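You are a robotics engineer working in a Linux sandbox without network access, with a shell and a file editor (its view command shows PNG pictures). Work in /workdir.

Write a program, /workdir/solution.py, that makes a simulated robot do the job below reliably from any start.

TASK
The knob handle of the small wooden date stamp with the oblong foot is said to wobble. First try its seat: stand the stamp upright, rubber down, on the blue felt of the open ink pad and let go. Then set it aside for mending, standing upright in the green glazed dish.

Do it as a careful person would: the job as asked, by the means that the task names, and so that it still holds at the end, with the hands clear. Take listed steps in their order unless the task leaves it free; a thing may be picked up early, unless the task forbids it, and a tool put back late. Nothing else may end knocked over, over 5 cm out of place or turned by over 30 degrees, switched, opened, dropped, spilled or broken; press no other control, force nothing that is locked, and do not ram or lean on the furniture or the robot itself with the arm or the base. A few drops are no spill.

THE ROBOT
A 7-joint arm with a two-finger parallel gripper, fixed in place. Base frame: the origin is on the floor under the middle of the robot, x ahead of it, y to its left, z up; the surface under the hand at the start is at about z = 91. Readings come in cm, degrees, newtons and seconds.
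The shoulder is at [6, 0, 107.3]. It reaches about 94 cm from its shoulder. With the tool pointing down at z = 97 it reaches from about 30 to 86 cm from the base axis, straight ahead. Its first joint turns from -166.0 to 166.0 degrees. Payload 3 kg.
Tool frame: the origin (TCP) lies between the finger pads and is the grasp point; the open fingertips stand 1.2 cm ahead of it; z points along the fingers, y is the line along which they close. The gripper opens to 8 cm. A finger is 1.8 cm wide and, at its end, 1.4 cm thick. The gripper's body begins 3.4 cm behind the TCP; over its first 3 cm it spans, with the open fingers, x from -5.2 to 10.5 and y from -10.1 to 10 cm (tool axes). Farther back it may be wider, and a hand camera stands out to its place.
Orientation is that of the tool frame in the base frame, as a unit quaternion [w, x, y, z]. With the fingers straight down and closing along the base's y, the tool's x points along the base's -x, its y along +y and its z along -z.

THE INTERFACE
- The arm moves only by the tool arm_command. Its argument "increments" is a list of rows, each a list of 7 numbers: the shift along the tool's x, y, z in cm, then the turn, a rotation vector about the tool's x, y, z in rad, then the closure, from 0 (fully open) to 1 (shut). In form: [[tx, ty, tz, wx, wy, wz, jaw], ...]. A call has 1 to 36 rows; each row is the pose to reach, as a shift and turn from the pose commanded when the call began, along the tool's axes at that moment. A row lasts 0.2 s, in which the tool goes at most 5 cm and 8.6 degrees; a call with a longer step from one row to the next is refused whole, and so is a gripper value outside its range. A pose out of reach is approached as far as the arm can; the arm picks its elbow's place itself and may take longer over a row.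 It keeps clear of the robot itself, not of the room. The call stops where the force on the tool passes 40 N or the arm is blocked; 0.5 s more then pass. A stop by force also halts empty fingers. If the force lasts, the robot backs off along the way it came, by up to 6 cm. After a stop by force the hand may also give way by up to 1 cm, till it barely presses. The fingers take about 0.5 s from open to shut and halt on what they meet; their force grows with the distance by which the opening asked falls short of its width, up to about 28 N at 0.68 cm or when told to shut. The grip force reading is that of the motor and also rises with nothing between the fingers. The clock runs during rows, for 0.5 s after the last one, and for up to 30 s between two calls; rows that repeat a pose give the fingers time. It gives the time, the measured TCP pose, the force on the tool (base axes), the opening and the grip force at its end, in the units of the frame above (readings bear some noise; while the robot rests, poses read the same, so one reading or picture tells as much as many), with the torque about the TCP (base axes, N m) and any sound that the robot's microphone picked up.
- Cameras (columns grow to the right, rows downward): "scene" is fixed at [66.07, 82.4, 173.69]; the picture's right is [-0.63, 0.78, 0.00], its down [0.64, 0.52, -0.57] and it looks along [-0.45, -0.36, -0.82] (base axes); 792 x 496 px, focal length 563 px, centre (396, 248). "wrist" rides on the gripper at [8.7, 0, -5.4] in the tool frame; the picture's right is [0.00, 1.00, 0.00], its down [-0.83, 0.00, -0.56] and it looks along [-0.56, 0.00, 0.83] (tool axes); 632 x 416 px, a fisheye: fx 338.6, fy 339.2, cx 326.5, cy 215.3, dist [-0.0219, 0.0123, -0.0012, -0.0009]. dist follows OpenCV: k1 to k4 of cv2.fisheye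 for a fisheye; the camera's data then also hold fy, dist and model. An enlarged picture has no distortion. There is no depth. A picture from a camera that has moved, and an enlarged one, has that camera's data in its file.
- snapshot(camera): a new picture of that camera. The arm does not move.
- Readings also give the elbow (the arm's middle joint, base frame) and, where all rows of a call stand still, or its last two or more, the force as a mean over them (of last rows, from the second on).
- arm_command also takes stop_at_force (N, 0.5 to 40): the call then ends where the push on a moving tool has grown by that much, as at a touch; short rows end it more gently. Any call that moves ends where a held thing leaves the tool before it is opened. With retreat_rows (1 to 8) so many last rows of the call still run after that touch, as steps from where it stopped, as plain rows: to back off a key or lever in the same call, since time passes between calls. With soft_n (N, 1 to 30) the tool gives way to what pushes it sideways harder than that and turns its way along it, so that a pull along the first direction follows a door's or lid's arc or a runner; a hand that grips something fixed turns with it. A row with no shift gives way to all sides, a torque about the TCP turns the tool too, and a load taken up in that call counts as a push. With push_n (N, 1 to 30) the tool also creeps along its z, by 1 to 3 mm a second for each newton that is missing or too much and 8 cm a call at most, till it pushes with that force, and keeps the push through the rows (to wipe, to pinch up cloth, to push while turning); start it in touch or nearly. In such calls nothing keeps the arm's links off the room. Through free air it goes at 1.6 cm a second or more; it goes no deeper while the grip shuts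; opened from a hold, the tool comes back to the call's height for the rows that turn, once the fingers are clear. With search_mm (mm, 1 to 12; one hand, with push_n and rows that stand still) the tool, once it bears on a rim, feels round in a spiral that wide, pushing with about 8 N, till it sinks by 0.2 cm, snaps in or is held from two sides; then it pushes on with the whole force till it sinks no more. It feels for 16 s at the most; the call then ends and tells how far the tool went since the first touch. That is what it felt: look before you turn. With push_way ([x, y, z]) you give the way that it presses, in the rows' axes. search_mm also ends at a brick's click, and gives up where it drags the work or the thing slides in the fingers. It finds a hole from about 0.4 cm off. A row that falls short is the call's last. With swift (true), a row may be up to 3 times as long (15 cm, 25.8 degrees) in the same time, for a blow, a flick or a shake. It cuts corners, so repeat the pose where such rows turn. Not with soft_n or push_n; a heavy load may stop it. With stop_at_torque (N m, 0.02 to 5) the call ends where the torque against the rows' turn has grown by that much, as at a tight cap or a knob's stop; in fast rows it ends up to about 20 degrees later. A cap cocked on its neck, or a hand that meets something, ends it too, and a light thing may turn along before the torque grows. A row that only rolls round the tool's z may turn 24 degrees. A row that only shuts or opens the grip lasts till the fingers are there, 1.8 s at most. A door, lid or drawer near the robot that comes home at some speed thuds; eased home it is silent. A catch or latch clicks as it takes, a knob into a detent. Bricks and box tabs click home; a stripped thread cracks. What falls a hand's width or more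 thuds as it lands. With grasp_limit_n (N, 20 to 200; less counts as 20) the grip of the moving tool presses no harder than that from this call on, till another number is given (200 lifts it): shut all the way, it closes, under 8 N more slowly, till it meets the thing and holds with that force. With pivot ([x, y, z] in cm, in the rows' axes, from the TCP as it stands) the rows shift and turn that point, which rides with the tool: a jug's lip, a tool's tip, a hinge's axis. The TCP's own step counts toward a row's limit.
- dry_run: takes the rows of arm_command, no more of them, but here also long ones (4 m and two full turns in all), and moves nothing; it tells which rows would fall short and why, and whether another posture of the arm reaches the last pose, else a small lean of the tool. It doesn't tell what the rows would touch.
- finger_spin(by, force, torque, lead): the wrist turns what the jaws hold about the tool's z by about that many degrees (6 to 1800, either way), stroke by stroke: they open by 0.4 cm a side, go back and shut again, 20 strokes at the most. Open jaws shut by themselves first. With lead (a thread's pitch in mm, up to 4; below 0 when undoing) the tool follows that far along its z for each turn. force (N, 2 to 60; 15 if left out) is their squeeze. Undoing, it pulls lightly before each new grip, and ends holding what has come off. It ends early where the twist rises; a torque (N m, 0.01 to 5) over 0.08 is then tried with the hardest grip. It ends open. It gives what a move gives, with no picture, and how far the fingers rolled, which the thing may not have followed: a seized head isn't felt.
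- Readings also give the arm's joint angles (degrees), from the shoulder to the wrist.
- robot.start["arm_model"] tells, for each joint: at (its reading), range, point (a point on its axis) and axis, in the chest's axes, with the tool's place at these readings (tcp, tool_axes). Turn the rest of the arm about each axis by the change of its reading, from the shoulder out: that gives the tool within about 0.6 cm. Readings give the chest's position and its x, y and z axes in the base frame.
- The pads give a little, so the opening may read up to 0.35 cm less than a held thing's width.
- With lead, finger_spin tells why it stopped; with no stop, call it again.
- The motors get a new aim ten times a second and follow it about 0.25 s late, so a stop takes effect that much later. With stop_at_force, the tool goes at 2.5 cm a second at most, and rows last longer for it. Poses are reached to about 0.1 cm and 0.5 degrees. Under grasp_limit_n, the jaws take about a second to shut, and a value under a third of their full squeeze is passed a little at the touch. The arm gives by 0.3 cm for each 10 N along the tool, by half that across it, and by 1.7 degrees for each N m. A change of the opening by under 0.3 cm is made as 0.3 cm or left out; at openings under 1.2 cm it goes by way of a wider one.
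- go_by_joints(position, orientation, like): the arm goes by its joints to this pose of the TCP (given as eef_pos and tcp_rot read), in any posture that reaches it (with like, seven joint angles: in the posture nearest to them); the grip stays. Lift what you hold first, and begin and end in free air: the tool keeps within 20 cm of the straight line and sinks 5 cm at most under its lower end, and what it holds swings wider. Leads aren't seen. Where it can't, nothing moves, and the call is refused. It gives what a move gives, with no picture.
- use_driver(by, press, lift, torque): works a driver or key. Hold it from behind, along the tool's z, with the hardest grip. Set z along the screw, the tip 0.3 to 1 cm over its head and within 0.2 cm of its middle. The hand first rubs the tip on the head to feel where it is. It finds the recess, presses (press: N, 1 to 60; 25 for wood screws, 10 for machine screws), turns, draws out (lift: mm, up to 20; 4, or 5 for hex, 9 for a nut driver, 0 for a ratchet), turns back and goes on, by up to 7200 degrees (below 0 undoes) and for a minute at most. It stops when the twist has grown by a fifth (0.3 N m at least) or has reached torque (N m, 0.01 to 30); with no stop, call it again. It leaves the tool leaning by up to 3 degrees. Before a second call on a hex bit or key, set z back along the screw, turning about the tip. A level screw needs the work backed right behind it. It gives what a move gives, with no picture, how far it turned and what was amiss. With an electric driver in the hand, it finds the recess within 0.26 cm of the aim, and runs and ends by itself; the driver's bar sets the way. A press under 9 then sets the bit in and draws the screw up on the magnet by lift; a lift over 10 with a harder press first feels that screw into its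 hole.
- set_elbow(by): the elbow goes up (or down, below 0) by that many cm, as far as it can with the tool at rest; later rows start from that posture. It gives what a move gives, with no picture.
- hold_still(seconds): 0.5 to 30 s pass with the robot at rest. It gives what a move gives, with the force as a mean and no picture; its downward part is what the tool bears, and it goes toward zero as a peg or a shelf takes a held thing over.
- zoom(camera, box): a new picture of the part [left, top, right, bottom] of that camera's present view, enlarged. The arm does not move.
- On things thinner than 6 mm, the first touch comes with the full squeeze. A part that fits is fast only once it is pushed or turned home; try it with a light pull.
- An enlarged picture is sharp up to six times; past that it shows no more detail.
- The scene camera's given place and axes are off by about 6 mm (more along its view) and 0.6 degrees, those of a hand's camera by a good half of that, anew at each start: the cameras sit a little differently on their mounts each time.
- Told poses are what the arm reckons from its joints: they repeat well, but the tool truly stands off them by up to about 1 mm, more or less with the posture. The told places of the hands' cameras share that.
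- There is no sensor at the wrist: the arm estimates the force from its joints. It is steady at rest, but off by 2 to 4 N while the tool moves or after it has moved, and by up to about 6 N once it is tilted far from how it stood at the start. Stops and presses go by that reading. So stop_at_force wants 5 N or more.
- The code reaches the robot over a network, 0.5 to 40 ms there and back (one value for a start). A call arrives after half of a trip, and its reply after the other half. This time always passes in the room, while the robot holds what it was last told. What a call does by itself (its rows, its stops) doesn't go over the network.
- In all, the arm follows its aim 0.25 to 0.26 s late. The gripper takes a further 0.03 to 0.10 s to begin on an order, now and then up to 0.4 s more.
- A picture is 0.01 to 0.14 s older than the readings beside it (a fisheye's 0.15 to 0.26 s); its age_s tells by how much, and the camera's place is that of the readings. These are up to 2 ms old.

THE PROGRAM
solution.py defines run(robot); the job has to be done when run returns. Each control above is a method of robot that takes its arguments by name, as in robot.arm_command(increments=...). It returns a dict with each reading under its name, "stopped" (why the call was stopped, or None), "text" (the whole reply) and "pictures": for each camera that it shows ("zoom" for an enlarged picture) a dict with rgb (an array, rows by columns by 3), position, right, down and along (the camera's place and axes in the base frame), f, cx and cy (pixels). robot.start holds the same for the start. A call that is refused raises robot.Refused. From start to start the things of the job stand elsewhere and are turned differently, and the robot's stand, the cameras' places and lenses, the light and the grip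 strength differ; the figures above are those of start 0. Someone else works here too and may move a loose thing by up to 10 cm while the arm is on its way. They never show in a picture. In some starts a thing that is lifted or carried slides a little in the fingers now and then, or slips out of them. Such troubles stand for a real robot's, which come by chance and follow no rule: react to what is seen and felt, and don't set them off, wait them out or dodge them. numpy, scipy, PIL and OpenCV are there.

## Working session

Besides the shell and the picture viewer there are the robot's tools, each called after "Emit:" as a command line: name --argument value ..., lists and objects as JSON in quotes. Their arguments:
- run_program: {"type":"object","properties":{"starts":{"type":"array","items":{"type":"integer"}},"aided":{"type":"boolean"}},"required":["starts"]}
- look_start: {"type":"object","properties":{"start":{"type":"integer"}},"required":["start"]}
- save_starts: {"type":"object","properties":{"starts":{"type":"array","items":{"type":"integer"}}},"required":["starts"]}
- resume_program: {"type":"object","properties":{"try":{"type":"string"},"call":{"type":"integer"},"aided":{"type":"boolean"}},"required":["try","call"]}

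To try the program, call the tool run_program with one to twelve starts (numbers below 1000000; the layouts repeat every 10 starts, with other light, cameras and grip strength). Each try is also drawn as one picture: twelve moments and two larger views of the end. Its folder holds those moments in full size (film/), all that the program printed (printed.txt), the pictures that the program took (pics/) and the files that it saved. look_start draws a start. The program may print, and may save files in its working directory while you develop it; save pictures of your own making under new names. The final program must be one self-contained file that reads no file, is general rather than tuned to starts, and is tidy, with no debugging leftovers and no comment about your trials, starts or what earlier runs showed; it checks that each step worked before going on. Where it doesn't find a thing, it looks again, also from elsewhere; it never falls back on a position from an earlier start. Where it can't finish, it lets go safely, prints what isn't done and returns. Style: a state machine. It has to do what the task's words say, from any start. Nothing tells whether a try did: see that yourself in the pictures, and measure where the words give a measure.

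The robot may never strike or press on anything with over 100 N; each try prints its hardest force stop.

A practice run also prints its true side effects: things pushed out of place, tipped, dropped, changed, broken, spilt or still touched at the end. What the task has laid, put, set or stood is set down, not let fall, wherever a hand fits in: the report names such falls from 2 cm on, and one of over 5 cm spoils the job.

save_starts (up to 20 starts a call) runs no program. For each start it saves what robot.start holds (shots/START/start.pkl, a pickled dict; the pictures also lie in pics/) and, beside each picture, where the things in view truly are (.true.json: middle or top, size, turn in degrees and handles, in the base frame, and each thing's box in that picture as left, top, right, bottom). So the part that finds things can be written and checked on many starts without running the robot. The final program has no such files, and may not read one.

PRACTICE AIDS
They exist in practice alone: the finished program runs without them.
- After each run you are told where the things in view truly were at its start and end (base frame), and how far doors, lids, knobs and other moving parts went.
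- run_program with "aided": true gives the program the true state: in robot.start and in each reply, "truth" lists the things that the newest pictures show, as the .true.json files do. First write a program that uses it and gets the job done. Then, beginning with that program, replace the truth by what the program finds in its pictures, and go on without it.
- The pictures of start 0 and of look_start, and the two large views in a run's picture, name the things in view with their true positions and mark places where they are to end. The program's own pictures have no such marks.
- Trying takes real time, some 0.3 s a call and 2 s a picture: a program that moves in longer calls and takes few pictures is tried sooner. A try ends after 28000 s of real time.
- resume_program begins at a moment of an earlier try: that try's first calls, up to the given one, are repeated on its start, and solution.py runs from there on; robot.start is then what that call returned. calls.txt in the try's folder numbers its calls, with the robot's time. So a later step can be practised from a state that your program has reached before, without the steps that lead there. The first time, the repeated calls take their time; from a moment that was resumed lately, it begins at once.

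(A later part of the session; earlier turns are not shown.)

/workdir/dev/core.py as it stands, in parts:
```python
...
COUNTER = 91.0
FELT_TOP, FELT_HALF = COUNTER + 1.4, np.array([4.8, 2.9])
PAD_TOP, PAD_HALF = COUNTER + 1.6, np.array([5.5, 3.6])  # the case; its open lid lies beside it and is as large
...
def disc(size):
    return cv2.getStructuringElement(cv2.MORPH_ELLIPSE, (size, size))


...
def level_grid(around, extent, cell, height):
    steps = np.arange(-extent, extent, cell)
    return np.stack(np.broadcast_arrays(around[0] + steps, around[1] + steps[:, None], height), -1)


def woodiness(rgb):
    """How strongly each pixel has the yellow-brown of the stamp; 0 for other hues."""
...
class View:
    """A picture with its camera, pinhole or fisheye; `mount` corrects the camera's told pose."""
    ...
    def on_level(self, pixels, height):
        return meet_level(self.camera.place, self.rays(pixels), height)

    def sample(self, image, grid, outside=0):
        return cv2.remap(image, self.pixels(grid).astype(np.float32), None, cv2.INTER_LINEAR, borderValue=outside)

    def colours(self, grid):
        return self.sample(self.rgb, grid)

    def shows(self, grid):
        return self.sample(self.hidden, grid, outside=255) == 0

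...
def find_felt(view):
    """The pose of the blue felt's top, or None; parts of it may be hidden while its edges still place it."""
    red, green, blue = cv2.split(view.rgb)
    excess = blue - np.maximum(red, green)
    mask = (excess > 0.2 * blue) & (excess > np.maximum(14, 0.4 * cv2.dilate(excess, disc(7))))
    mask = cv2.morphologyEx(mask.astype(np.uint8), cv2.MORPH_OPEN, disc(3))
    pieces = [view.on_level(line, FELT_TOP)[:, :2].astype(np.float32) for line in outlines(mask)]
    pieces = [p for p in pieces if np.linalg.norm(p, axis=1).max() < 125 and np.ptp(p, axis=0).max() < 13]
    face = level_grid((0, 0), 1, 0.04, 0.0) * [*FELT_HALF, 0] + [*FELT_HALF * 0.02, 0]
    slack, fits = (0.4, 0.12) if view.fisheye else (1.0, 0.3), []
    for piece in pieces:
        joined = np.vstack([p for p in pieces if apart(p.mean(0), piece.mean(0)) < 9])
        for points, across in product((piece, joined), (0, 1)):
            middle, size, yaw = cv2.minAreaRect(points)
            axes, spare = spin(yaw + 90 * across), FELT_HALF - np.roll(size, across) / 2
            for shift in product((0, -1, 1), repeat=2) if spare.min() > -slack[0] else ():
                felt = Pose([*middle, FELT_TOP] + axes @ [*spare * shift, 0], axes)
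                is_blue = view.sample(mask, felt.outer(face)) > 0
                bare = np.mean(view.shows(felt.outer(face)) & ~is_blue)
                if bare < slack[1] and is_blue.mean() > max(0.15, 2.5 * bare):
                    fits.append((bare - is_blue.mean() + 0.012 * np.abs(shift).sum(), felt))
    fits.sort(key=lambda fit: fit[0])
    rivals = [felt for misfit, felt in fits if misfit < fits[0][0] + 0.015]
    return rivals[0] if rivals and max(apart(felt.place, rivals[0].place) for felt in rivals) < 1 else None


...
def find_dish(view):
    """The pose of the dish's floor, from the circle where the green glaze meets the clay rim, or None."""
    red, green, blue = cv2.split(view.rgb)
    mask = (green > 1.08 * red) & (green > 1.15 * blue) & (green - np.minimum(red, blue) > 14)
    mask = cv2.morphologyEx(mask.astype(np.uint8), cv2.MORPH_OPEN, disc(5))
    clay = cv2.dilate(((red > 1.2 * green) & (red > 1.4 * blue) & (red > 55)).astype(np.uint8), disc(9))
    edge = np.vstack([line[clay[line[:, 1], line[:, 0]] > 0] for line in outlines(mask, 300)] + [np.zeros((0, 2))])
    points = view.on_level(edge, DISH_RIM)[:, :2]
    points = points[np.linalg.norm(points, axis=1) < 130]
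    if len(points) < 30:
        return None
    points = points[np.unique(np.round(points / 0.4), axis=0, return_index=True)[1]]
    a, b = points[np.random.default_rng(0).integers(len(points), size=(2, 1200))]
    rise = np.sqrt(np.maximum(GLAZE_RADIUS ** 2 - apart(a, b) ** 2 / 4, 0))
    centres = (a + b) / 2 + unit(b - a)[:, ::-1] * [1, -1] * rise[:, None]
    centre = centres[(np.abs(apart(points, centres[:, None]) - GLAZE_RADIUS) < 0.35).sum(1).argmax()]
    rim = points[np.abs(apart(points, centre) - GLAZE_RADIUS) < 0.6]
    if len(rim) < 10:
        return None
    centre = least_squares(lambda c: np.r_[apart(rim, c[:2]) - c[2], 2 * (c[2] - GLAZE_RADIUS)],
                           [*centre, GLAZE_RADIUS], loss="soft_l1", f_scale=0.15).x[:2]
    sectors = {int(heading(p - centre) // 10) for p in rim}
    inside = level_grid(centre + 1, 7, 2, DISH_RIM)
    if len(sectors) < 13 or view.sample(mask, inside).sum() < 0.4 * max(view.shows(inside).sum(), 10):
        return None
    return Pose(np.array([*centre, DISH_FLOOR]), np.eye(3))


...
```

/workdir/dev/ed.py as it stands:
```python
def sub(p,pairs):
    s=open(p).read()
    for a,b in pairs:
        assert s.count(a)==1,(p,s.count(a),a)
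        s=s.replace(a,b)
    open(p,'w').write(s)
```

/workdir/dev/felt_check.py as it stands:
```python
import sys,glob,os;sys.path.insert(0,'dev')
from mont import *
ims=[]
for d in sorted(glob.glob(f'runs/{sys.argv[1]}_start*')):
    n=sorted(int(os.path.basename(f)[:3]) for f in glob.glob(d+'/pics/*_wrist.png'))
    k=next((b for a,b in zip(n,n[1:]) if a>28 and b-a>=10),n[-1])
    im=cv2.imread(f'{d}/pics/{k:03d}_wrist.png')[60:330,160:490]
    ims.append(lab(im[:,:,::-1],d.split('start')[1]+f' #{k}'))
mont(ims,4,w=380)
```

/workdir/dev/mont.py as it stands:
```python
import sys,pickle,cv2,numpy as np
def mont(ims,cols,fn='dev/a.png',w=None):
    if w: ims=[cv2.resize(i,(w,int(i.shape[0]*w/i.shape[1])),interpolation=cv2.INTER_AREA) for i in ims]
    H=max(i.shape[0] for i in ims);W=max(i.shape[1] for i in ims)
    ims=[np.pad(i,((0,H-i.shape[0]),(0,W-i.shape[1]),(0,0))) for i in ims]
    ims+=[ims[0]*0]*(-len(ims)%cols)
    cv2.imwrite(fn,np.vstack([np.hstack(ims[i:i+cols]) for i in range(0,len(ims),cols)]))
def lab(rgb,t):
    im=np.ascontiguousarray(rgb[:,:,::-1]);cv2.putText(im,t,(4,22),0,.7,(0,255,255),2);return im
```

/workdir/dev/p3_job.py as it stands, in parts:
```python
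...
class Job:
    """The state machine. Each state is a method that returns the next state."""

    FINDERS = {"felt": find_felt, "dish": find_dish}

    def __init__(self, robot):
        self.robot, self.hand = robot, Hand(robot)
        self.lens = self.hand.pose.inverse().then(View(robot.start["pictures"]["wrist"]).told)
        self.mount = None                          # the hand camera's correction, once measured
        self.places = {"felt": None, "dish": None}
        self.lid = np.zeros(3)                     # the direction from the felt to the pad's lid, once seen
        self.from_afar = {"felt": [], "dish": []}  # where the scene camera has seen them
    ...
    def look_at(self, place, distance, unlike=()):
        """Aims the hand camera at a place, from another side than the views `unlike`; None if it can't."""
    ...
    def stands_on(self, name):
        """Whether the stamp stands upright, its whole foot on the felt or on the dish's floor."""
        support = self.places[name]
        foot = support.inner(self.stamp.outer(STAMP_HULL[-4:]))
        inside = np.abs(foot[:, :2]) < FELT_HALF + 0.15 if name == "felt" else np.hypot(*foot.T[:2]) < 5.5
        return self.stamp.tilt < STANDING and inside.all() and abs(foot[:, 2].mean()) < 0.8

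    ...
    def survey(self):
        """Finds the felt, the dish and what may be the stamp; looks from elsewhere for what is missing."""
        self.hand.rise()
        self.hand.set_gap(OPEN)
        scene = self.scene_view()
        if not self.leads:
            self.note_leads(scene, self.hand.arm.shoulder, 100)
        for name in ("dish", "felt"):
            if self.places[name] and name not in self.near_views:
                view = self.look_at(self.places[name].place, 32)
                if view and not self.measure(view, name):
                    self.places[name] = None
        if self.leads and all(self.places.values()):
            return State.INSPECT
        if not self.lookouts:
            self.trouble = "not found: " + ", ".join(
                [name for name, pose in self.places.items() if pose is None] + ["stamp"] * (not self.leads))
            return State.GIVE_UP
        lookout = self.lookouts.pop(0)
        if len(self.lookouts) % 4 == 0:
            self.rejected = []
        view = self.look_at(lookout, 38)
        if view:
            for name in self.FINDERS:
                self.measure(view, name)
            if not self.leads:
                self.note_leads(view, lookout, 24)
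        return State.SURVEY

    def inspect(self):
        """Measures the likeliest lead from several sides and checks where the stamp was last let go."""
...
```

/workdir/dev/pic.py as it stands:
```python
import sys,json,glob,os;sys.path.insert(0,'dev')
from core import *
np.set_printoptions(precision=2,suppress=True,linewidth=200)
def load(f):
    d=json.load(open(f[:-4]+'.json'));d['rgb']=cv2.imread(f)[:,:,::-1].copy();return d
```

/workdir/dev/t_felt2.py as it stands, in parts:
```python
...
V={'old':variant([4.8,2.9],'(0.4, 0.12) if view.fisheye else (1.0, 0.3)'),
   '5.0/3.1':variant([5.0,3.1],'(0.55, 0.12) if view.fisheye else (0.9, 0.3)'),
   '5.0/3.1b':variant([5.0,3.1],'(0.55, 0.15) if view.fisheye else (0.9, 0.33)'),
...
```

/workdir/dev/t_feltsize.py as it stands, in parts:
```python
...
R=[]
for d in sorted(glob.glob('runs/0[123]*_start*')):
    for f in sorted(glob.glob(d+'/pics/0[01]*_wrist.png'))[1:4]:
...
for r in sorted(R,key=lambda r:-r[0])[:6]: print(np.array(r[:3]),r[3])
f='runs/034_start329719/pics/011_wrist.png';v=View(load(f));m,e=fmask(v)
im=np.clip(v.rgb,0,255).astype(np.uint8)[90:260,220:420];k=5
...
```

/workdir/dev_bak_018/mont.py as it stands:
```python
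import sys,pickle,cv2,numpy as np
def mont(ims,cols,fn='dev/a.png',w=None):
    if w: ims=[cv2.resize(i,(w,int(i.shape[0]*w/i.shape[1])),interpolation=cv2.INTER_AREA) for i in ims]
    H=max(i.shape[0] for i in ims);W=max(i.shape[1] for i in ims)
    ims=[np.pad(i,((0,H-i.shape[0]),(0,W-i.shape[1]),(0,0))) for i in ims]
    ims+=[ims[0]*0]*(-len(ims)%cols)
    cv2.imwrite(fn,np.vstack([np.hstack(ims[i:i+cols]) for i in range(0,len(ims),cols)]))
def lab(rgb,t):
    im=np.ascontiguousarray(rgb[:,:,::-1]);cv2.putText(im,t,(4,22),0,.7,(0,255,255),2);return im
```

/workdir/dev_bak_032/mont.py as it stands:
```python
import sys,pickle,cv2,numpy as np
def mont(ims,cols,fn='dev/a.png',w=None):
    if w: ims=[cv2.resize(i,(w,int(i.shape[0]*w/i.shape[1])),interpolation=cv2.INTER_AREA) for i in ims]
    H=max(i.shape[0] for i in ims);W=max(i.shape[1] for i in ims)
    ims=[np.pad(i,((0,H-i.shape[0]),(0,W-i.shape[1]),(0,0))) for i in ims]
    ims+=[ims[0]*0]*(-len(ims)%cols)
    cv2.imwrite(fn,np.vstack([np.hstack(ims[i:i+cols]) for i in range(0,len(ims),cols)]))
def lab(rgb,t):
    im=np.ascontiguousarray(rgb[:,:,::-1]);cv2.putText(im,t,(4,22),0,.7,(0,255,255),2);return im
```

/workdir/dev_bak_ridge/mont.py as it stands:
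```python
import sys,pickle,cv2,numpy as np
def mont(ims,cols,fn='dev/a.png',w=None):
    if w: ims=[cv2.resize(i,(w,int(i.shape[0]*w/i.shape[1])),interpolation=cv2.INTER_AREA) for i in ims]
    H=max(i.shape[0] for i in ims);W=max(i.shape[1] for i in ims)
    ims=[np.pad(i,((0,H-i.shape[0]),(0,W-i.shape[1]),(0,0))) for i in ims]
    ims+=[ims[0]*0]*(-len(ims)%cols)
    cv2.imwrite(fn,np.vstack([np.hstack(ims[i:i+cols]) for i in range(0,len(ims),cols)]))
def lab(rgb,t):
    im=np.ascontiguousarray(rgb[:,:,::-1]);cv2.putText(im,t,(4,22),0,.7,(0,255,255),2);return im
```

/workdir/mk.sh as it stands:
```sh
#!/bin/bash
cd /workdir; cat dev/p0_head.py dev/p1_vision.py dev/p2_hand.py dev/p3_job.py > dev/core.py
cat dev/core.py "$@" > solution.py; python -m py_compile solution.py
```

```bash
cd /workdir && python - <<'E'
import sys;sys.path.insert(0,'dev')
from ed import sub
sub('dev/p0_head.py',[("np.array([4.8, 2.9])","np.array([5.0, 3.1])")])
sub('dev/p1_vision.py',[("(0.4, 0.12) if view.fisheye else (1.0, 0.3)","(0.55, 0.12) if view.fisheye else (0.9, 0.3)")])
sub('dev/p3_job.py',[("< FELT_HALF + 0.15 if","< FELT_HALF if"),
("view = self.look_at(self.places[name].place, 32)\n                if view and not","view = self.look_at(self.places[name].place, (32, 24, 28)[len(self.lookouts) % 3])\n                if view and not")])
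E
./mk.sh; cat > dev/t_audit.py <<'E'
import sys;sys.path.insert(0,'dev')
from pic import *
import core,inspect,re
print(find_felt(View(load('runs/034_start329719/pics/011_wrist.png'))).place)
src=inspect.getsource(core.find_dish).replace("x[:2]\n","x\n    R=centre[2];centre=centre[:2]\n").replace("    if len(sectors) < 13","    LOG.append((R,len(sectors),view.sample(mask, inside).sum()/max(view.shows(inside).sum(), 10),len(rim)/len(points)))\n    if len(sectors) < 13")
g=dict(core.__dict__);g['LOG']=L=[];exec(src,g)
D=[];W=[]
for d in sorted(glob.glob('runs/0[123]*_start*')):
    fs=sorted(glob.glob(d+'/pics/*_wrist.png'))
    if len(fs)<6 or not os.path.exists(d+'/pics/001_scene.png'): continue
    for kind,f in (('near',fs[1]),('scene',d+'/pics/001_scene.png')):
        n=len(L);r=g['find_dish'](View(load(f)))
        if len(L)>n: D.append((kind,d[5:],r is not None,*L[-1]))
        else: D.append((kind,d[5:],False,0,0,0,0))
    for f in fs[3:5]:
        v=View(load(f));c=v.on_level(v.centre*[1,.86],COUNTER+2.8);grid=level_grid(c,5,.25,COUNTER+2.8)
        W.append((cv2.morphologyEx(cv2.GaussianBlur(woodiness(v.colours(grid)),(0,0),.7),cv2.MORPH_OPEN,disc(5)).max(),f[5:]))
for kind in ('near','scene'):
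    A=np.array([x[3:] for x in D if x[0]==kind and x[2]]);print(kind,len(A),'miss',[x[1] for x in D if x[0]==kind and not x[2]][:30]);print(np.percentile(A,[0,2,50,98,100],axis=0))
W.sort();print(len(W),[(round(float(a),2),b) for a,b in W[:14]],np.median([w[0] for w in W]))
E
python dev/t_audit.py
```

```text
[15.9 82.9 92.4]
near 97 miss ['032_start91', '032_start93', '032_start94', '032_start95', '032_start96', '032_start98', '032_start99']
[[ 9.96 16.    0.98  0.49]
 [10.   19.84  0.98  0.62]
 [10.29 36.    1.    1.  ]
 [10.57 36.    1.    1.  ]
 [10.78 36.    1.    1.  ]]
scene 104 miss []
[[ 9.94 22.    0.61  0.27]
 [ 9.98 24.    0.82  0.3 ]
 [10.27 36.    1.    0.65]
 [10.52 36.    1.    1.  ]
 [10.54 36.    1.    1.  ]]
208 [(0.0, '032_start90/pics/040_wrist.png'), (0.0, '032_start91/pics/059_wrist.png'), (0.0, '032_start93/pics/063_wrist.png'), (0.0, '032_start94/pics/058_wrist.png'), (0.0, '032_start95/pics/059_wrist.png'), (0.0, '032_start96/pics/061_wrist.png'), (0.0, '032_start98/pics/062_wrist.png'), (0.0, '034_start329719/pics/022_wrist.png'), (0.01, '032_start90/pics/045_wrist.png'), (0.28, '011_start12/pics/016_wrist.png'), (0.39, '034_start329719/pics/016_wrist.png'), (0.41, '035_start156784/pics/020_wrist.png'), (0.66, '032_start94/pics/050_wrist.png'), (0.76, '018_start41/pics/015_wrist.png')] 0.9742187
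```

Emit:
run_program --starts '[329719,11110,22221,33332,44443,55554,66665,77776,88887,99998,123459,234567]'

```text
start 329719: the program ran to its end; ended at 101 s after 79 calls; force stops 0; side effects: none; picture: runs/036_start329719/film.png
truly, at the start (base frame, cm): date stamp middle [18.7, 39.1, 94.5], turned -153.0 degrees; ink pad top [16.0, 83.0, 92.4], turned 91.0 degrees; quince bowl top [55.6, 41.0, 91.7], turned -25.0 degrees; wick reel middle [31.9, 60.3, 92.5], turned -45.0 degrees; ink pad middle [12.4, 82.9, 91.8], turned 91.0 degrees
truly, at the end (base frame, cm): date stamp middle [56.1, 41.3, 95.2], turned -132.0 degrees; ink pad top [16.0, 82.9, 92.4], turned 91.0 degrees; quince bowl top [55.6, 41.0, 91.7], turned -25.0 degrees; green glazed dish middle [55.6, 41.0, 94.1], turned -25.0 degrees; wick reel middle [31.9, 60.3, 92.5], turned -45.0 degrees
Done: the stamp stood free on the felt and now stands in the dish.

start 11110: the program ran to its end; ended at 88 s after 77 calls; force stops 0; side effects: none; picture: runs/036_start11110/film.png
truly, at the start (base frame, cm): date stamp middle [33.7, 47.2, 94.5], turned -117.0 degrees; ink pad top [2.0, 72.4, 92.4], turned -171.0 degrees; quince bowl top [57.4, 41.7, 91.7], turned -31.0 degrees; green glazed dish middle [57.4, 41.7, 94.1], turned -31.0 degrees; wick reel middle [25.0, 66.7, 92.5], turned 0.0 degrees
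truly, at the end (base frame, cm): date stamp middle [57.1, 41.2, 95.2], turned 140.0 degrees; ink pad top [2.0, 72.4, 92.4], turned -171.0 degrees; quince bowl top [57.4, 41.7, 91.7], turned -32.0 degrees; green glazed dish middle [57.4, 41.7, 94.1], turned -32.0 degrees
Done: the stamp stood free on the felt and now stands in the dish.

start 22221: the program ran to its end; ended at 88 s after 74 calls; force stops 0; side effects: none; picture: runs/036_start22221/film.png
truly, at the start (base frame, cm): date stamp middle [34.2, 32.8, 94.5], turned 141.0 degrees; ink pad top [0.2, 69.4, 92.4], turned 3.0 degrees; quince bowl top [56.2, 35.7, 91.7], turned 66.0 degrees; ink pad middle [0.0, 73.0, 91.8], turned 3.0 degrees
truly, at the end (base frame, cm): date stamp middle [56.1, 35.1, 95.2], turned 124.0 degrees; ink pad top [0.2, 69.4, 92.4], turned 3.0 degrees; quince bowl top [56.2, 35.7, 91.7], turned 66.0 degrees; green glazed dish middle [56.2, 35.7, 94.1], turned 66.0 degrees; wick reel middle [49.0, 64.1, 92.5], turned -45.0 degrees
Done: the stamp stood free on the felt and now stands in the dish.

start 33332: the program ran to its end; ended at 137 s after 105 calls; force stops 0; side effects: none; picture: runs/036_start33332/film.png
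truly, at the start (base frame, cm): date stamp middle [34.6, 40.9, 94.5], turned 69.0 degrees; ink pad top [49.6, 75.9, 92.4], turned 65.0 degrees; quince bowl top [73.8, 53.2, 91.7], turned 155.0 degrees
truly, at the end (base frame, cm): date stamp middle [74.0, 53.1, 95.2], turned -142.0 degrees; ink pad top [49.6, 75.9, 92.4], turned 65.0 degrees; quince bowl top [73.8, 53.2, 91.7], turned 155.0 degrees; green glazed dish middle [73.8, 53.2, 94.1], turned 155.0 degrees; wick reel middle [57.8, 62.4, 92.5], turned -45.0 degrees
The stamp slipped out of the fingers; looking for it.
Done: the stamp stood free on the felt and now stands in the dish.

start 44443: the program ran to its end; ended at 87 s after 75 calls; force stops 0; side effects: none; picture: runs/036_start44443/film.png
truly, at the start (base frame, cm): date stamp middle [37.7, 29.5, 94.5], turned 120.0 degrees; ink pad top [16.0, 54.1, 92.4], turned -101.0 degrees; quince bowl top [67.5, 38.5, 91.7], turned 108.0 degrees; green glazed dish middle [67.5, 38.5, 94.1], turned 108.0 degrees
truly, at the end (base frame, cm): date stamp middle [67.4, 37.9, 95.2], turned 30.0 degrees; ink pad top [16.0, 54.1, 92.4], turned -101.0 degrees; quince bowl top [67.5, 38.5, 91.7], turned 108.0 degrees; green glazed dish middle [67.5, 38.5, 94.1], turned 108.0 degrees; wick reel middle [51.9, 66.0, 92.5], turned -45.0 degrees
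Done: the stamp stood free on the felt and now stands in the dish.

start 55554: the program ran to its end; ended at 89 s after 76 calls; force stops 0; side effects: none; picture: runs/036_start55554/film.png
truly, at the start (base frame, cm): date stamp middle [45.8, 42.0, 94.5], turned 96.0 degrees; ink pad top [34.1, 69.8, 92.4], turned -125.0 degrees; quince bowl top [58.0, 20.0, 91.7], turned 150.0 degrees
truly, at the end (base frame, cm): date stamp middle [58.2, 19.9, 95.2], turned 3.0 degrees; ink pad top [34.2, 69.8, 92.4], turned -125.0 degrees; quince bowl top [58.0, 20.0, 91.7], turned 150.0 degrees; green glazed dish middle [58.0, 20.0, 94.1], turned 150.0 degrees
Done: the stamp stood free on the felt and now stands in the dish.

start 66665: the program ran to its end; ended at 89 s after 76 calls; force stops 0; side effects: none; picture: runs/036_start66665/film.png
truly, at the start (base frame, cm): date stamp middle [51.6, 8.7, 94.5], turned 116.0 degrees; ink pad top [46.0, 48.8, 92.4], turned 1.0 degrees; quince bowl top [66.2, -13.0, 91.7], turned 122.0 degrees; green glazed dish middle [66.2, -13.0, 94.1], turned 122.0 degrees
truly, at the end (base frame, cm): date stamp middle [65.9, -13.4, 95.2], turned 121.0 degrees; ink pad top [45.9, 48.8, 92.4], turned 1.0 degrees; quince bowl top [66.2, -13.0, 91.7], turned 122.0 degrees; green glazed dish middle [66.2, -13.0, 94.1], turned 122.0 degrees; wick reel middle [62.4, 15.0, 92.5], turned -90.0 degrees
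Done: the stamp stood free on the felt and now stands in the dish.

start 77776: the program ran to its end; ended at 93 s after 79 calls; force stops 0; side effects: none; picture: runs/036_start77776/film.png
truly, at the start (base frame, cm): date stamp middle [40.6, 43.6, 94.5], turned -157.0 degrees; ink pad top [21.9, 74.6, 92.4], turned -15.0 degrees; quince bowl top [70.8, 41.9, 91.7], turned -82.0 degrees
truly, at the end (base frame, cm): date stamp middle [71.0, 41.9, 95.2], turned 126.0 degrees; ink pad top [21.9, 74.7, 92.4], turned -15.0 degrees; quince bowl top [70.8, 41.9, 91.7], turned -82.0 degrees; green glazed dish middle [70.8, 41.9, 94.1], turned -82.0 degrees; wick reel middle [52.5, 53.6, 92.5], turned -45.0 degrees
Done: the stamp stood free on the felt and now stands in the dish.

start 88887: the program ran to its end; ended at 107 s after 83 calls; force stops 0; side effects: none; picture: runs/036_start88887/film.png
truly, at the start (base frame, cm): date stamp middle [47.9, 40.1, 94.5], turned 152.0 degrees; ink pad top [49.3, 77.2, 92.4], turned 46.0 degrees; quince bowl top [69.9, 53.4, 91.7], turned 4.0 degrees
truly, at the end (base frame, cm): date stamp middle [69.6, 52.9, 95.2], turned -167.0 degrees; ink pad top [49.4, 77.1, 92.4], turned 46.0 degrees; quince bowl top [69.9, 53.4, 91.7], turned 4.0 degrees; green glazed dish middle [69.9, 53.4, 94.1], turned 4.0 degrees; wick reel middle [59.5, 73.7, 92.5], turned -45.0 degrees; ink pad middle [46.8, 79.6, 91.8], turned 46.0 degrees
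Done: the stamp stood free on the felt and now stands in the dish.

start 99998: the program ran to its end; ended at 106 s after 80 calls; force stops 0; side effects: none; picture: runs/036_start99998/film.png
truly, at the start (base frame, cm): date stamp middle [15.1, 63.6, 94.5], turned -29.0 degrees; ink pad top [12.5, 89.4, 92.4], turned 173.0 degrees; quince bowl top [38.5, 46.5, 91.7], turned 66.0 degrees; green glazed dish middle [38.5, 46.5, 94.1], turned 66.0 degrees; wick reel middle [33.9, 79.3, 92.5], turned -45.0 degrees
truly, at the end (base frame, cm): date stamp middle [38.1, 46.8, 95.2], turned -26.0 degrees; ink pad top [12.4, 89.4, 92.4], turned 173.0 degrees; quince bowl top [38.5, 46.5, 91.7], turned 66.0 degrees; green glazed dish middle [38.5, 46.5, 94.1], turned 66.0 degrees; wick reel middle [33.9, 79.3, 92.5], turned -45.0 degrees
Done: the stamp stood free on the felt and now stands in the dish.

start 123459: the program ran to its end; ended at 97 s after 79 calls; force stops 0; side effects: none; picture: runs/036_start123459/film.png
truly, at the start (base frame, cm): date stamp middle [18.7, 39.1, 94.5], turned -153.0 degrees; ink pad top [16.0, 83.0, 92.4], turned 91.0 degrees; quince bowl top [55.6, 41.0, 91.7], turned -25.0 degrees; wick reel middle [31.9, 60.3, 92.5], turned -45.0 degrees
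truly, at the end (base frame, cm): date stamp middle [55.9, 41.1, 95.2], turned -139.0 degrees; ink pad top [16.0, 83.0, 92.4], turned 91.0 degrees; quince bowl top [55.6, 41.0, 91.7], turned -25.0 degrees; green glazed dish middle [55.6, 41.0, 94.1], turned -25.0 degrees; wick reel middle [31.9, 60.3, 92.5], turned -45.0 degrees
Done: the stamp stood free on the felt and now stands in the dish.

start 234567: the program ran to its end; ended at 109 s after 84 calls; force stops 0; side effects: none; picture: runs/036_start234567/film.png
truly, at the start (base frame, cm): date stamp middle [47.9, 40.1, 94.5], turned 152.0 degrees; ink pad top [49.3, 77.2, 92.4], turned 46.0 degrees; quince bowl top [69.9, 53.4, 91.7], turned 4.0 degrees; ink pad middle [46.8, 79.7, 91.8], turned 46.0 degrees
truly, at the end (base frame, cm): date stamp middle [70.0, 53.1, 95.2], turned -147.0 degrees; ink pad top [49.3, 77.2, 92.4], turned 46.0 degrees; quince bowl top [69.9, 53.4, 91.7], turned 4.0 degrees; green glazed dish middle [69.9, 53.4, 94.1], turned 4.0 degrees; wick reel middle [59.5, 73.7, 92.5], turned -45.0 degrees; ink pad middle [46.7, 79.7, 91.8], turned 46.0 degrees
Done: the stamp stood free on the felt and now stands in the dish.
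```

```bash
cd /workdir && python dev/felt_check.py 036
```

```text
(no output)
```

View /workdir/dev/a.png

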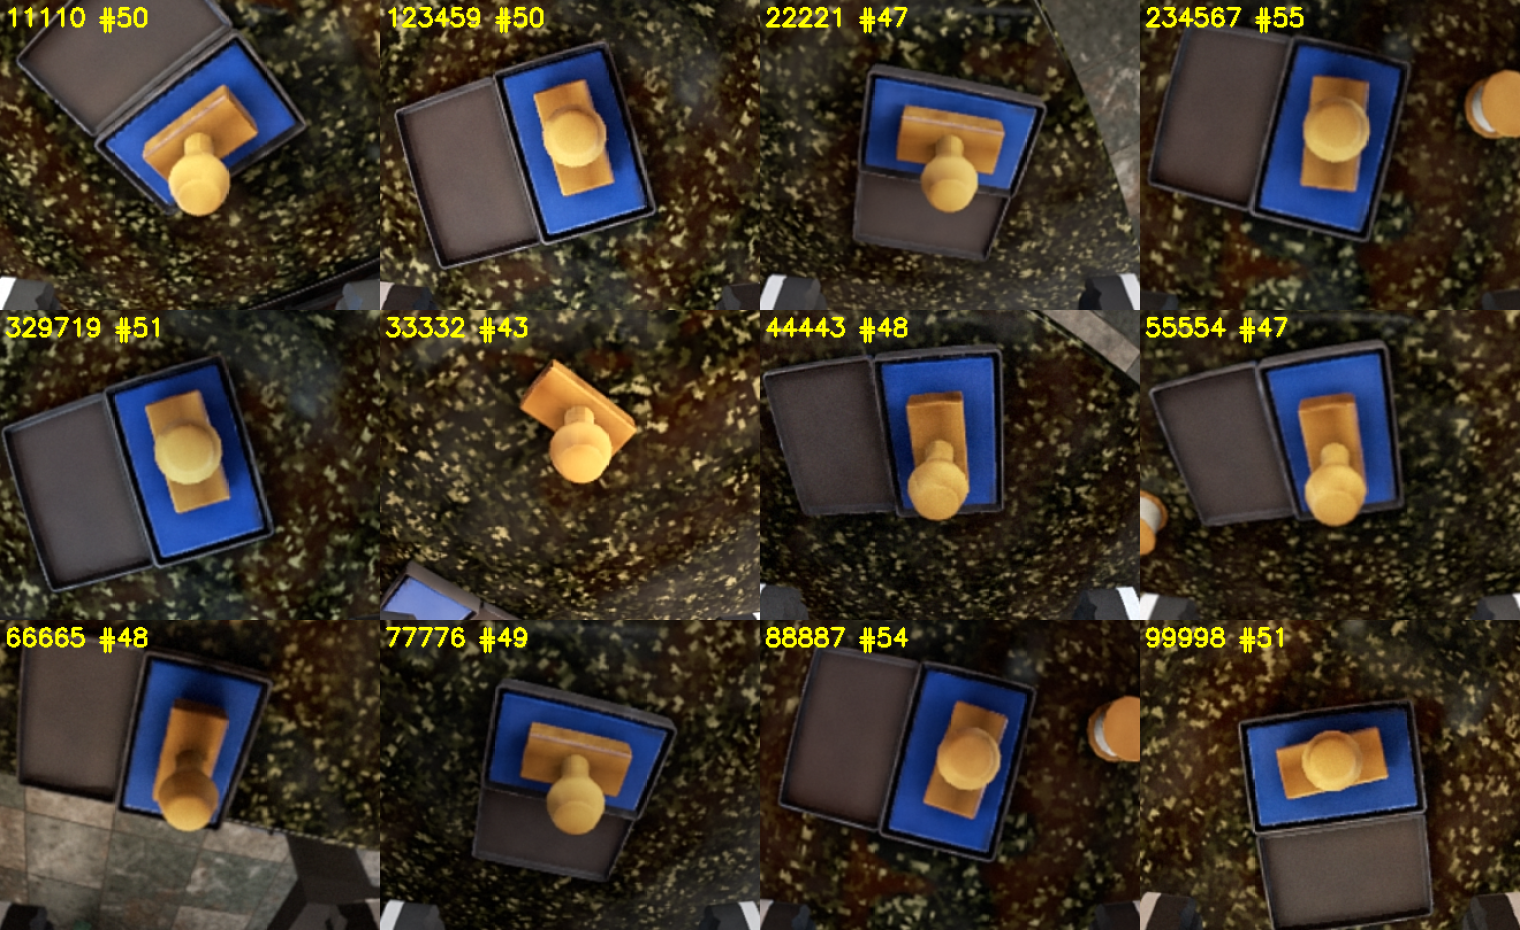

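View /workdir/runs/036_start33332/film.png

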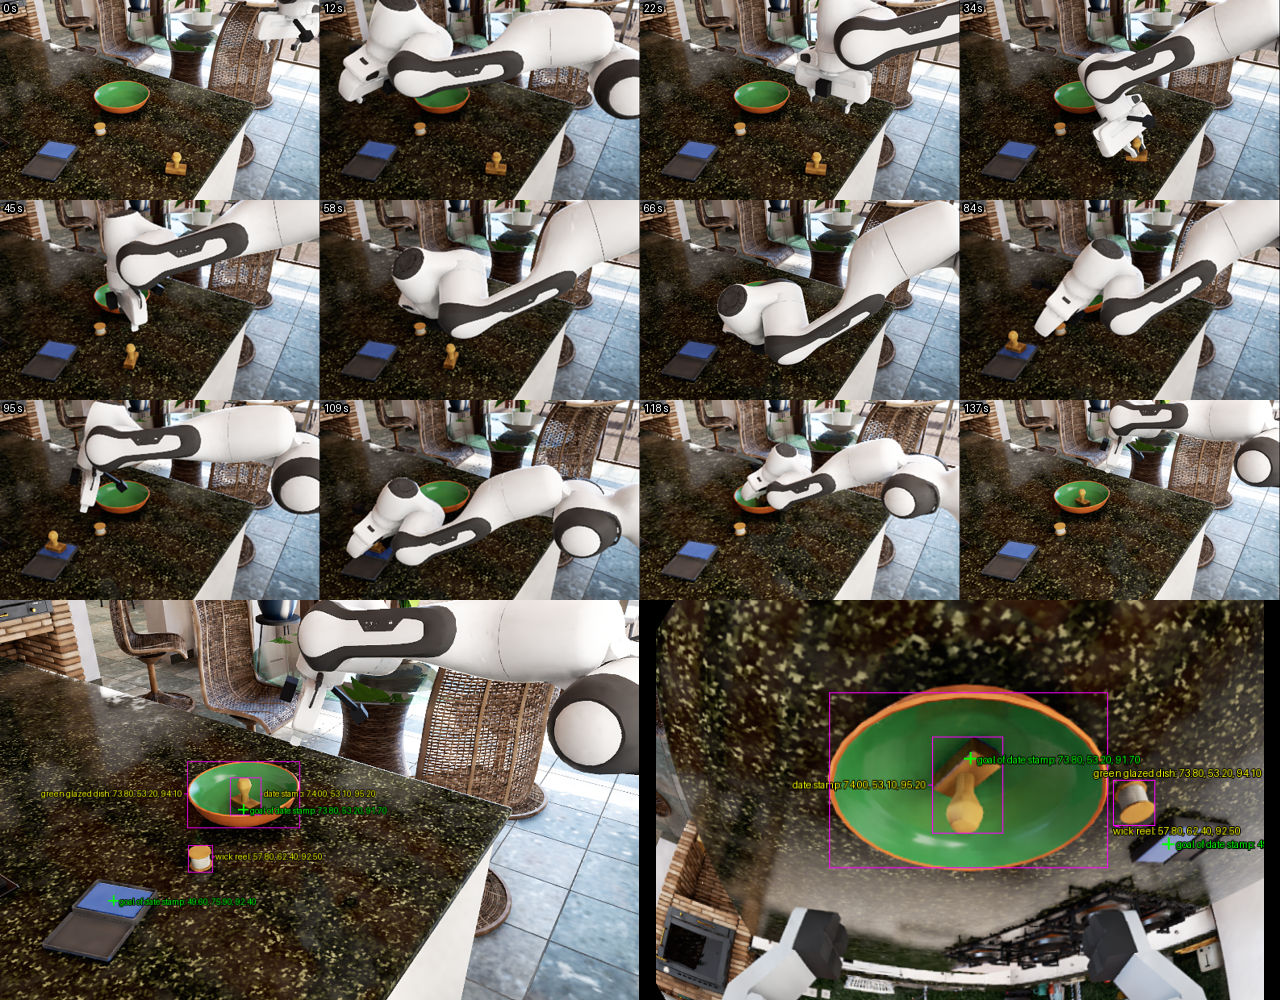

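Emit:
run_program --starts '[140210,251321,362432,473543,584654,695765,706876,817987,928098,139109,240218,351322]'

```text
start 140210: the program ran to its end; ended at 89 s after 77 calls; force stops 0; side effects: none; picture: runs/037_start140210/film.png
truly, at the start (base frame, cm): date stamp middle [33.7, 47.2, 94.5], turned -117.0 degrees; ink pad top [2.0, 72.4, 92.4], turned -171.0 degrees; quince bowl top [57.4, 41.7, 91.7], turned -31.0 degrees; wick reel middle [25.0, 66.7, 92.5], turned 0.0 degrees; ink pad middle [2.6, 68.8, 91.8], turned -171.0 degrees
truly, at the end (base frame, cm): date stamp middle [57.1, 41.0, 95.2], turned 133.0 degrees; ink pad top [2.1, 72.4, 92.4], turned -171.0 degrees; quince bowl top [57.4, 41.7, 91.7], turned -32.0 degrees; green glazed dish middle [57.4, 41.7, 94.1], turned -32.0 degrees
Done: the stamp stood free on the felt and now stands in the dish.

start 251321: the program ran to its end; ended at 90 s after 76 calls; force stops 0; side effects: none; picture: runs/037_start251321/film.png
truly, at the start (base frame, cm): date stamp middle [34.2, 32.8, 94.5], turned 141.0 degrees; ink pad top [0.2, 69.4, 92.4], turned 3.0 degrees; quince bowl top [56.2, 35.7, 91.7], turned 66.0 degrees; green glazed dish middle [56.2, 35.7, 94.1], turned 66.0 degrees; wick reel middle [49.0, 64.1, 92.5], turned -45.0 degrees
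truly, at the end (base frame, cm): date stamp middle [55.5, 35.5, 95.2], turned 122.0 degrees; ink pad top [0.2, 69.4, 92.4], turned 3.0 degrees; quince bowl top [56.2, 35.7, 91.7], turned 66.0 degrees; green glazed dish middle [56.2, 35.7, 94.1], turned 66.0 degrees; wick reel middle [49.0, 64.1, 92.5], turned -45.0 degrees
Done: the stamp stood free on the felt and now stands in the dish.

start 362432: the program ran to its end; ended at 120 s after 95 calls; force stops 0; side effects: none; picture: runs/037_start362432/film.png
truly, at the start (base frame, cm): date stamp middle [34.6, 40.9, 94.5], turned 69.0 degrees; ink pad top [49.6, 75.9, 92.4], turned 65.0 degrees; quince bowl top [73.8, 53.2, 91.7], turned 155.0 degrees; wick reel middle [57.8, 62.4, 92.5], turned -45.0 degrees; green glazed dish middle [73.8, 53.2, 94.1], turned 155.0 degrees
truly, at the end (base frame, cm): date stamp middle [74.0, 53.2, 95.2], turned -140.0 degrees; ink pad top [49.6, 75.9, 92.4], turned 64.0 degrees; quince bowl top [73.8, 53.2, 91.7], turned 155.0 degrees; green glazed dish middle [73.8, 53.2, 94.1], turned 155.0 degrees; wick reel middle [57.8, 62.4, 92.5], turned -45.0 degrees
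Done: the stamp stood free on the felt and now stands in the dish.

start 473543: the program ran to its end; ended at 89 s after 76 calls; force stops 0; side effects: none; picture: runs/037_start473543/film.png
truly, at the start (base frame, cm): date stamp middle [37.7, 29.5, 94.5], turned 120.0 degrees; ink pad top [16.0, 54.1, 92.4], turned -101.0 degrees; quince bowl top [67.5, 38.5, 91.7], turned 108.0 degrees
truly, at the end (base frame, cm): date stamp middle [68.5, 37.8, 95.2], turned 29.0 degrees; ink pad top [15.9, 54.2, 92.4], turned -101.0 degrees; quince bowl top [67.5, 38.5, 91.7], turned 108.0 degrees; green glazed dish middle [67.5, 38.5, 94.1], turned 108.0 degrees; wick reel middle [51.9, 66.0, 92.5], turned -45.0 degrees
Done: the stamp stood free on the felt and now stands in the dish.

start 584654: the program ran to its end; ended at 86 s after 76 calls; force stops 0; side effects: none; picture: runs/037_start584654/film.png
truly, at the start (base frame, cm): date stamp middle [45.8, 42.0, 94.5], turned 96.0 degrees; ink pad top [34.1, 69.8, 92.4], turned -125.0 degrees; quince bowl top [58.0, 20.0, 91.7], turned 150.0 degrees; green glazed dish middle [58.0, 20.0, 94.1], turned 150.0 degrees
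truly, at the end (base frame, cm): date stamp middle [57.5, 19.7, 95.2], turned 5.0 degrees; ink pad top [34.1, 69.8, 92.4], turned -125.0 degrees; quince bowl top [58.0, 20.0, 91.7], turned 150.0 degrees; green glazed dish middle [58.0, 20.0, 94.1], turned 150.0 degrees
Done: the stamp stood free on the felt and now stands in the dish.

start 695765: the program ran to its end; ended at 88 s after 75 calls; force stops 0; side effects: none; picture: runs/037_start695765/film.png
truly, at the start (base frame, cm): date stamp middle [51.6, 8.7, 94.5], turned 116.0 degrees; ink pad top [46.0, 48.8, 92.4], turned 1.0 degrees; quince bowl top [66.2, -13.0, 91.7], turned 122.0 degrees; green glazed dish middle [66.2, -13.0, 94.1], turned 122.0 degrees; wick reel middle [62.4, 15.0, 92.5], turned -90.0 degrees
truly, at the end (base frame, cm): date stamp middle [65.7, -13.3, 95.2], turned 120.0 degrees; ink pad top [46.0, 48.8, 92.4], turned 1.0 degrees; quince bowl top [66.2, -13.0, 91.7], turned 122.0 degrees; green glazed dish middle [66.2, -13.0, 94.1], turned 122.0 degrees; wick reel middle [62.4, 15.0, 92.5], turned -90.0 degrees
Done: the stamp stood free on the felt and now stands in the dish.

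start 706876: the program ran to its end; ended at 92 s after 79 calls; force stops 0; side effects: none; picture: runs/037_start706876/film.png
truly, at the start (base frame, cm): date stamp middle [40.6, 43.6, 94.5], turned -157.0 degrees; ink pad top [21.9, 74.6, 92.4], turned -15.0 degrees; quince bowl top [70.8, 41.9, 91.7], turned -82.0 degrees
truly, at the end (base frame, cm): date stamp middle [70.7, 42.1, 95.2], turned 165.0 degrees; ink pad top [21.9, 74.6, 92.4], turned -15.0 degrees; quince bowl top [70.8, 41.9, 91.7], turned -82.0 degrees; green glazed dish middle [70.8, 41.9, 94.1], turned -82.0 degrees; wick reel middle [52.5, 53.6, 92.5], turned -45.0 degrees
Done: the stamp stood free on the felt and now stands in the dish.

start 817987: the program ran to its end; ended at 116 s after 84 calls; force stops 0; side effects: none; picture: runs/037_start817987/film.png
truly, at the start (base frame, cm): date stamp middle [47.9, 40.1, 94.5], turned 152.0 degrees; ink pad top [49.3, 77.2, 92.4], turned 46.0 degrees; quince bowl top [69.9, 53.4, 91.7], turned 4.0 degrees
truly, at the end (base frame, cm): date stamp middle [70.2, 53.3, 95.2], turned -151.0 degrees; ink pad top [49.4, 77.2, 92.4], turned 46.0 degrees; quince bowl top [69.9, 53.4, 91.7], turned 4.0 degrees; green glazed dish middle [69.9, 53.4, 94.1], turned 4.0 degrees; wick reel middle [59.5, 73.7, 92.5], turned -45.0 degrees; ink pad middle [46.8, 79.7, 91.8], turned 46.0 degrees
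Done: the stamp stood free on the felt and now stands in the dish.

start 928098: the program ran to its end; ended at 106 s after 79 calls; force stops 0; side effects: none; picture: runs/037_start928098/film.png
truly, at the start (base frame, cm): date stamp middle [15.0, 63.6, 94.5], turned -29.0 degrees; ink pad top [12.4, 89.4, 92.4], turned 173.0 degrees; quince bowl top [38.5, 46.5, 91.7], turned 66.0 degrees
truly, at the end (base frame, cm): date stamp middle [38.5, 46.8, 95.2], turned -37.0 degrees; ink pad top [12.5, 89.4, 92.4], turned 173.0 degrees; quince bowl top [38.5, 46.5, 91.7], turned 66.0 degrees; green glazed dish middle [38.5, 46.5, 94.1], turned 66.0 degrees; wick reel middle [33.8, 79.3, 92.5], turned -45.0 degrees
Done: the stamp stood free on the felt and now stands in the dish.

start 139109: the program ran to its end; ended at 98 s after 79 calls; force stops 0; side effects: none; picture: runs/037_start139109/film.png
truly, at the start (base frame, cm): date stamp middle [18.7, 39.1, 94.5], turned -153.0 degrees; ink pad top [16.0, 83.0, 92.4], turned 91.0 degrees; quince bowl top [55.6, 41.0, 91.7], turned -25.0 degrees; green glazed dish middle [55.6, 41.0, 94.1], turned -25.0 degrees
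truly, at the end (base frame, cm): date stamp middle [55.9, 41.2, 95.2], turned -137.0 degrees; ink pad top [16.0, 83.0, 92.4], turned 91.0 degrees; quince bowl top [55.6, 41.0, 91.7], turned -25.0 degrees; green glazed dish middle [55.6, 41.0, 94.1], turned -25.0 degrees; wick reel middle [31.9, 60.3, 92.5], turned -45.0 degrees
Done: the stamp stood free on the felt and now stands in the dish.

start 240218: the program ran to its end; ended at 108 s after 80 calls; force stops 0; side effects: none; picture: runs/037_start240218/film.png
truly, at the start (base frame, cm): date stamp middle [15.0, 63.6, 94.5], turned -29.0 degrees; ink pad top [12.4, 89.4, 92.4], turned 173.0 degrees; quince bowl top [38.5, 46.5, 91.7], turned 66.0 degrees
truly, at the end (base frame, cm): date stamp middle [38.5, 46.8, 95.2], turned -39.0 degrees; ink pad top [12.4, 89.4, 92.4], turned 173.0 degrees; quince bowl top [38.5, 46.5, 91.7], turned 66.0 degrees; green glazed dish middle [38.5, 46.5, 94.1], turned 66.0 degrees; wick reel middle [33.8, 79.3, 92.5], turned -45.0 degrees
Done: the stamp stood free on the felt and now stands in the dish.

start 351322: the program ran to its end; ended at 139 s after 106 calls; force stops 0; side effects: none; picture: runs/037_start351322/film.png
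truly, at the start (base frame, cm): date stamp middle [34.6, 40.9, 94.5], turned 69.0 degrees; ink pad top [49.6, 75.9, 92.4], turned 65.0 degrees; quince bowl top [73.8, 53.2, 91.7], turned 155.0 degrees
truly, at the end (base frame, cm): date stamp middle [73.6, 53.6, 95.2], turned -140.0 degrees; ink pad top [49.6, 75.8, 92.4], turned 65.0 degrees; quince bowl top [73.8, 53.2, 91.7], turned 155.0 degrees; green glazed dish middle [73.8, 53.2, 94.1], turned 155.0 degrees; wick reel middle [57.8, 62.4, 92.5], turned -45.0 degrees; platter drawer middle [82.7, 50.0, 77.6], slid to 0.0 (shut 0.0, open 47.0); ink pad middle [46.4, 77.4, 91.8], turned 65.0 degrees
truly, parts that move: platter drawer slides from 0 (shut) to 470 (open) mm: 0 at the start, 0 to 0 on the way, 0 at the end
Done: the stamp stood free on the felt and now stands in the dish.
```

```bash
cd /workdir && cmp solution.py runs/037_start351322/solution.py && echo same && python dev/felt_check.py 037 && cp dev/a.png dev/b.png && python - <<'E'
import sys,glob,os;sys.path.insert(0,'dev')
from mont import *
ims=[]
for s in ('351322','362432'):
    fs=sorted(glob.glob(f'runs/037_start{s}/pics/*_wrist.png'),key=lambda f:int(os.path.basename(f)[:3]))
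    ims+=[lab(cv2.imread(f)[:,:,::-1],s+' '+os.path.basename(f)[:3]) for f in fs[1:]]
    ims+=[ims[0]*0]*(-len(ims)%8)
mont(ims,8,w=240)
E
```

```text
same
```

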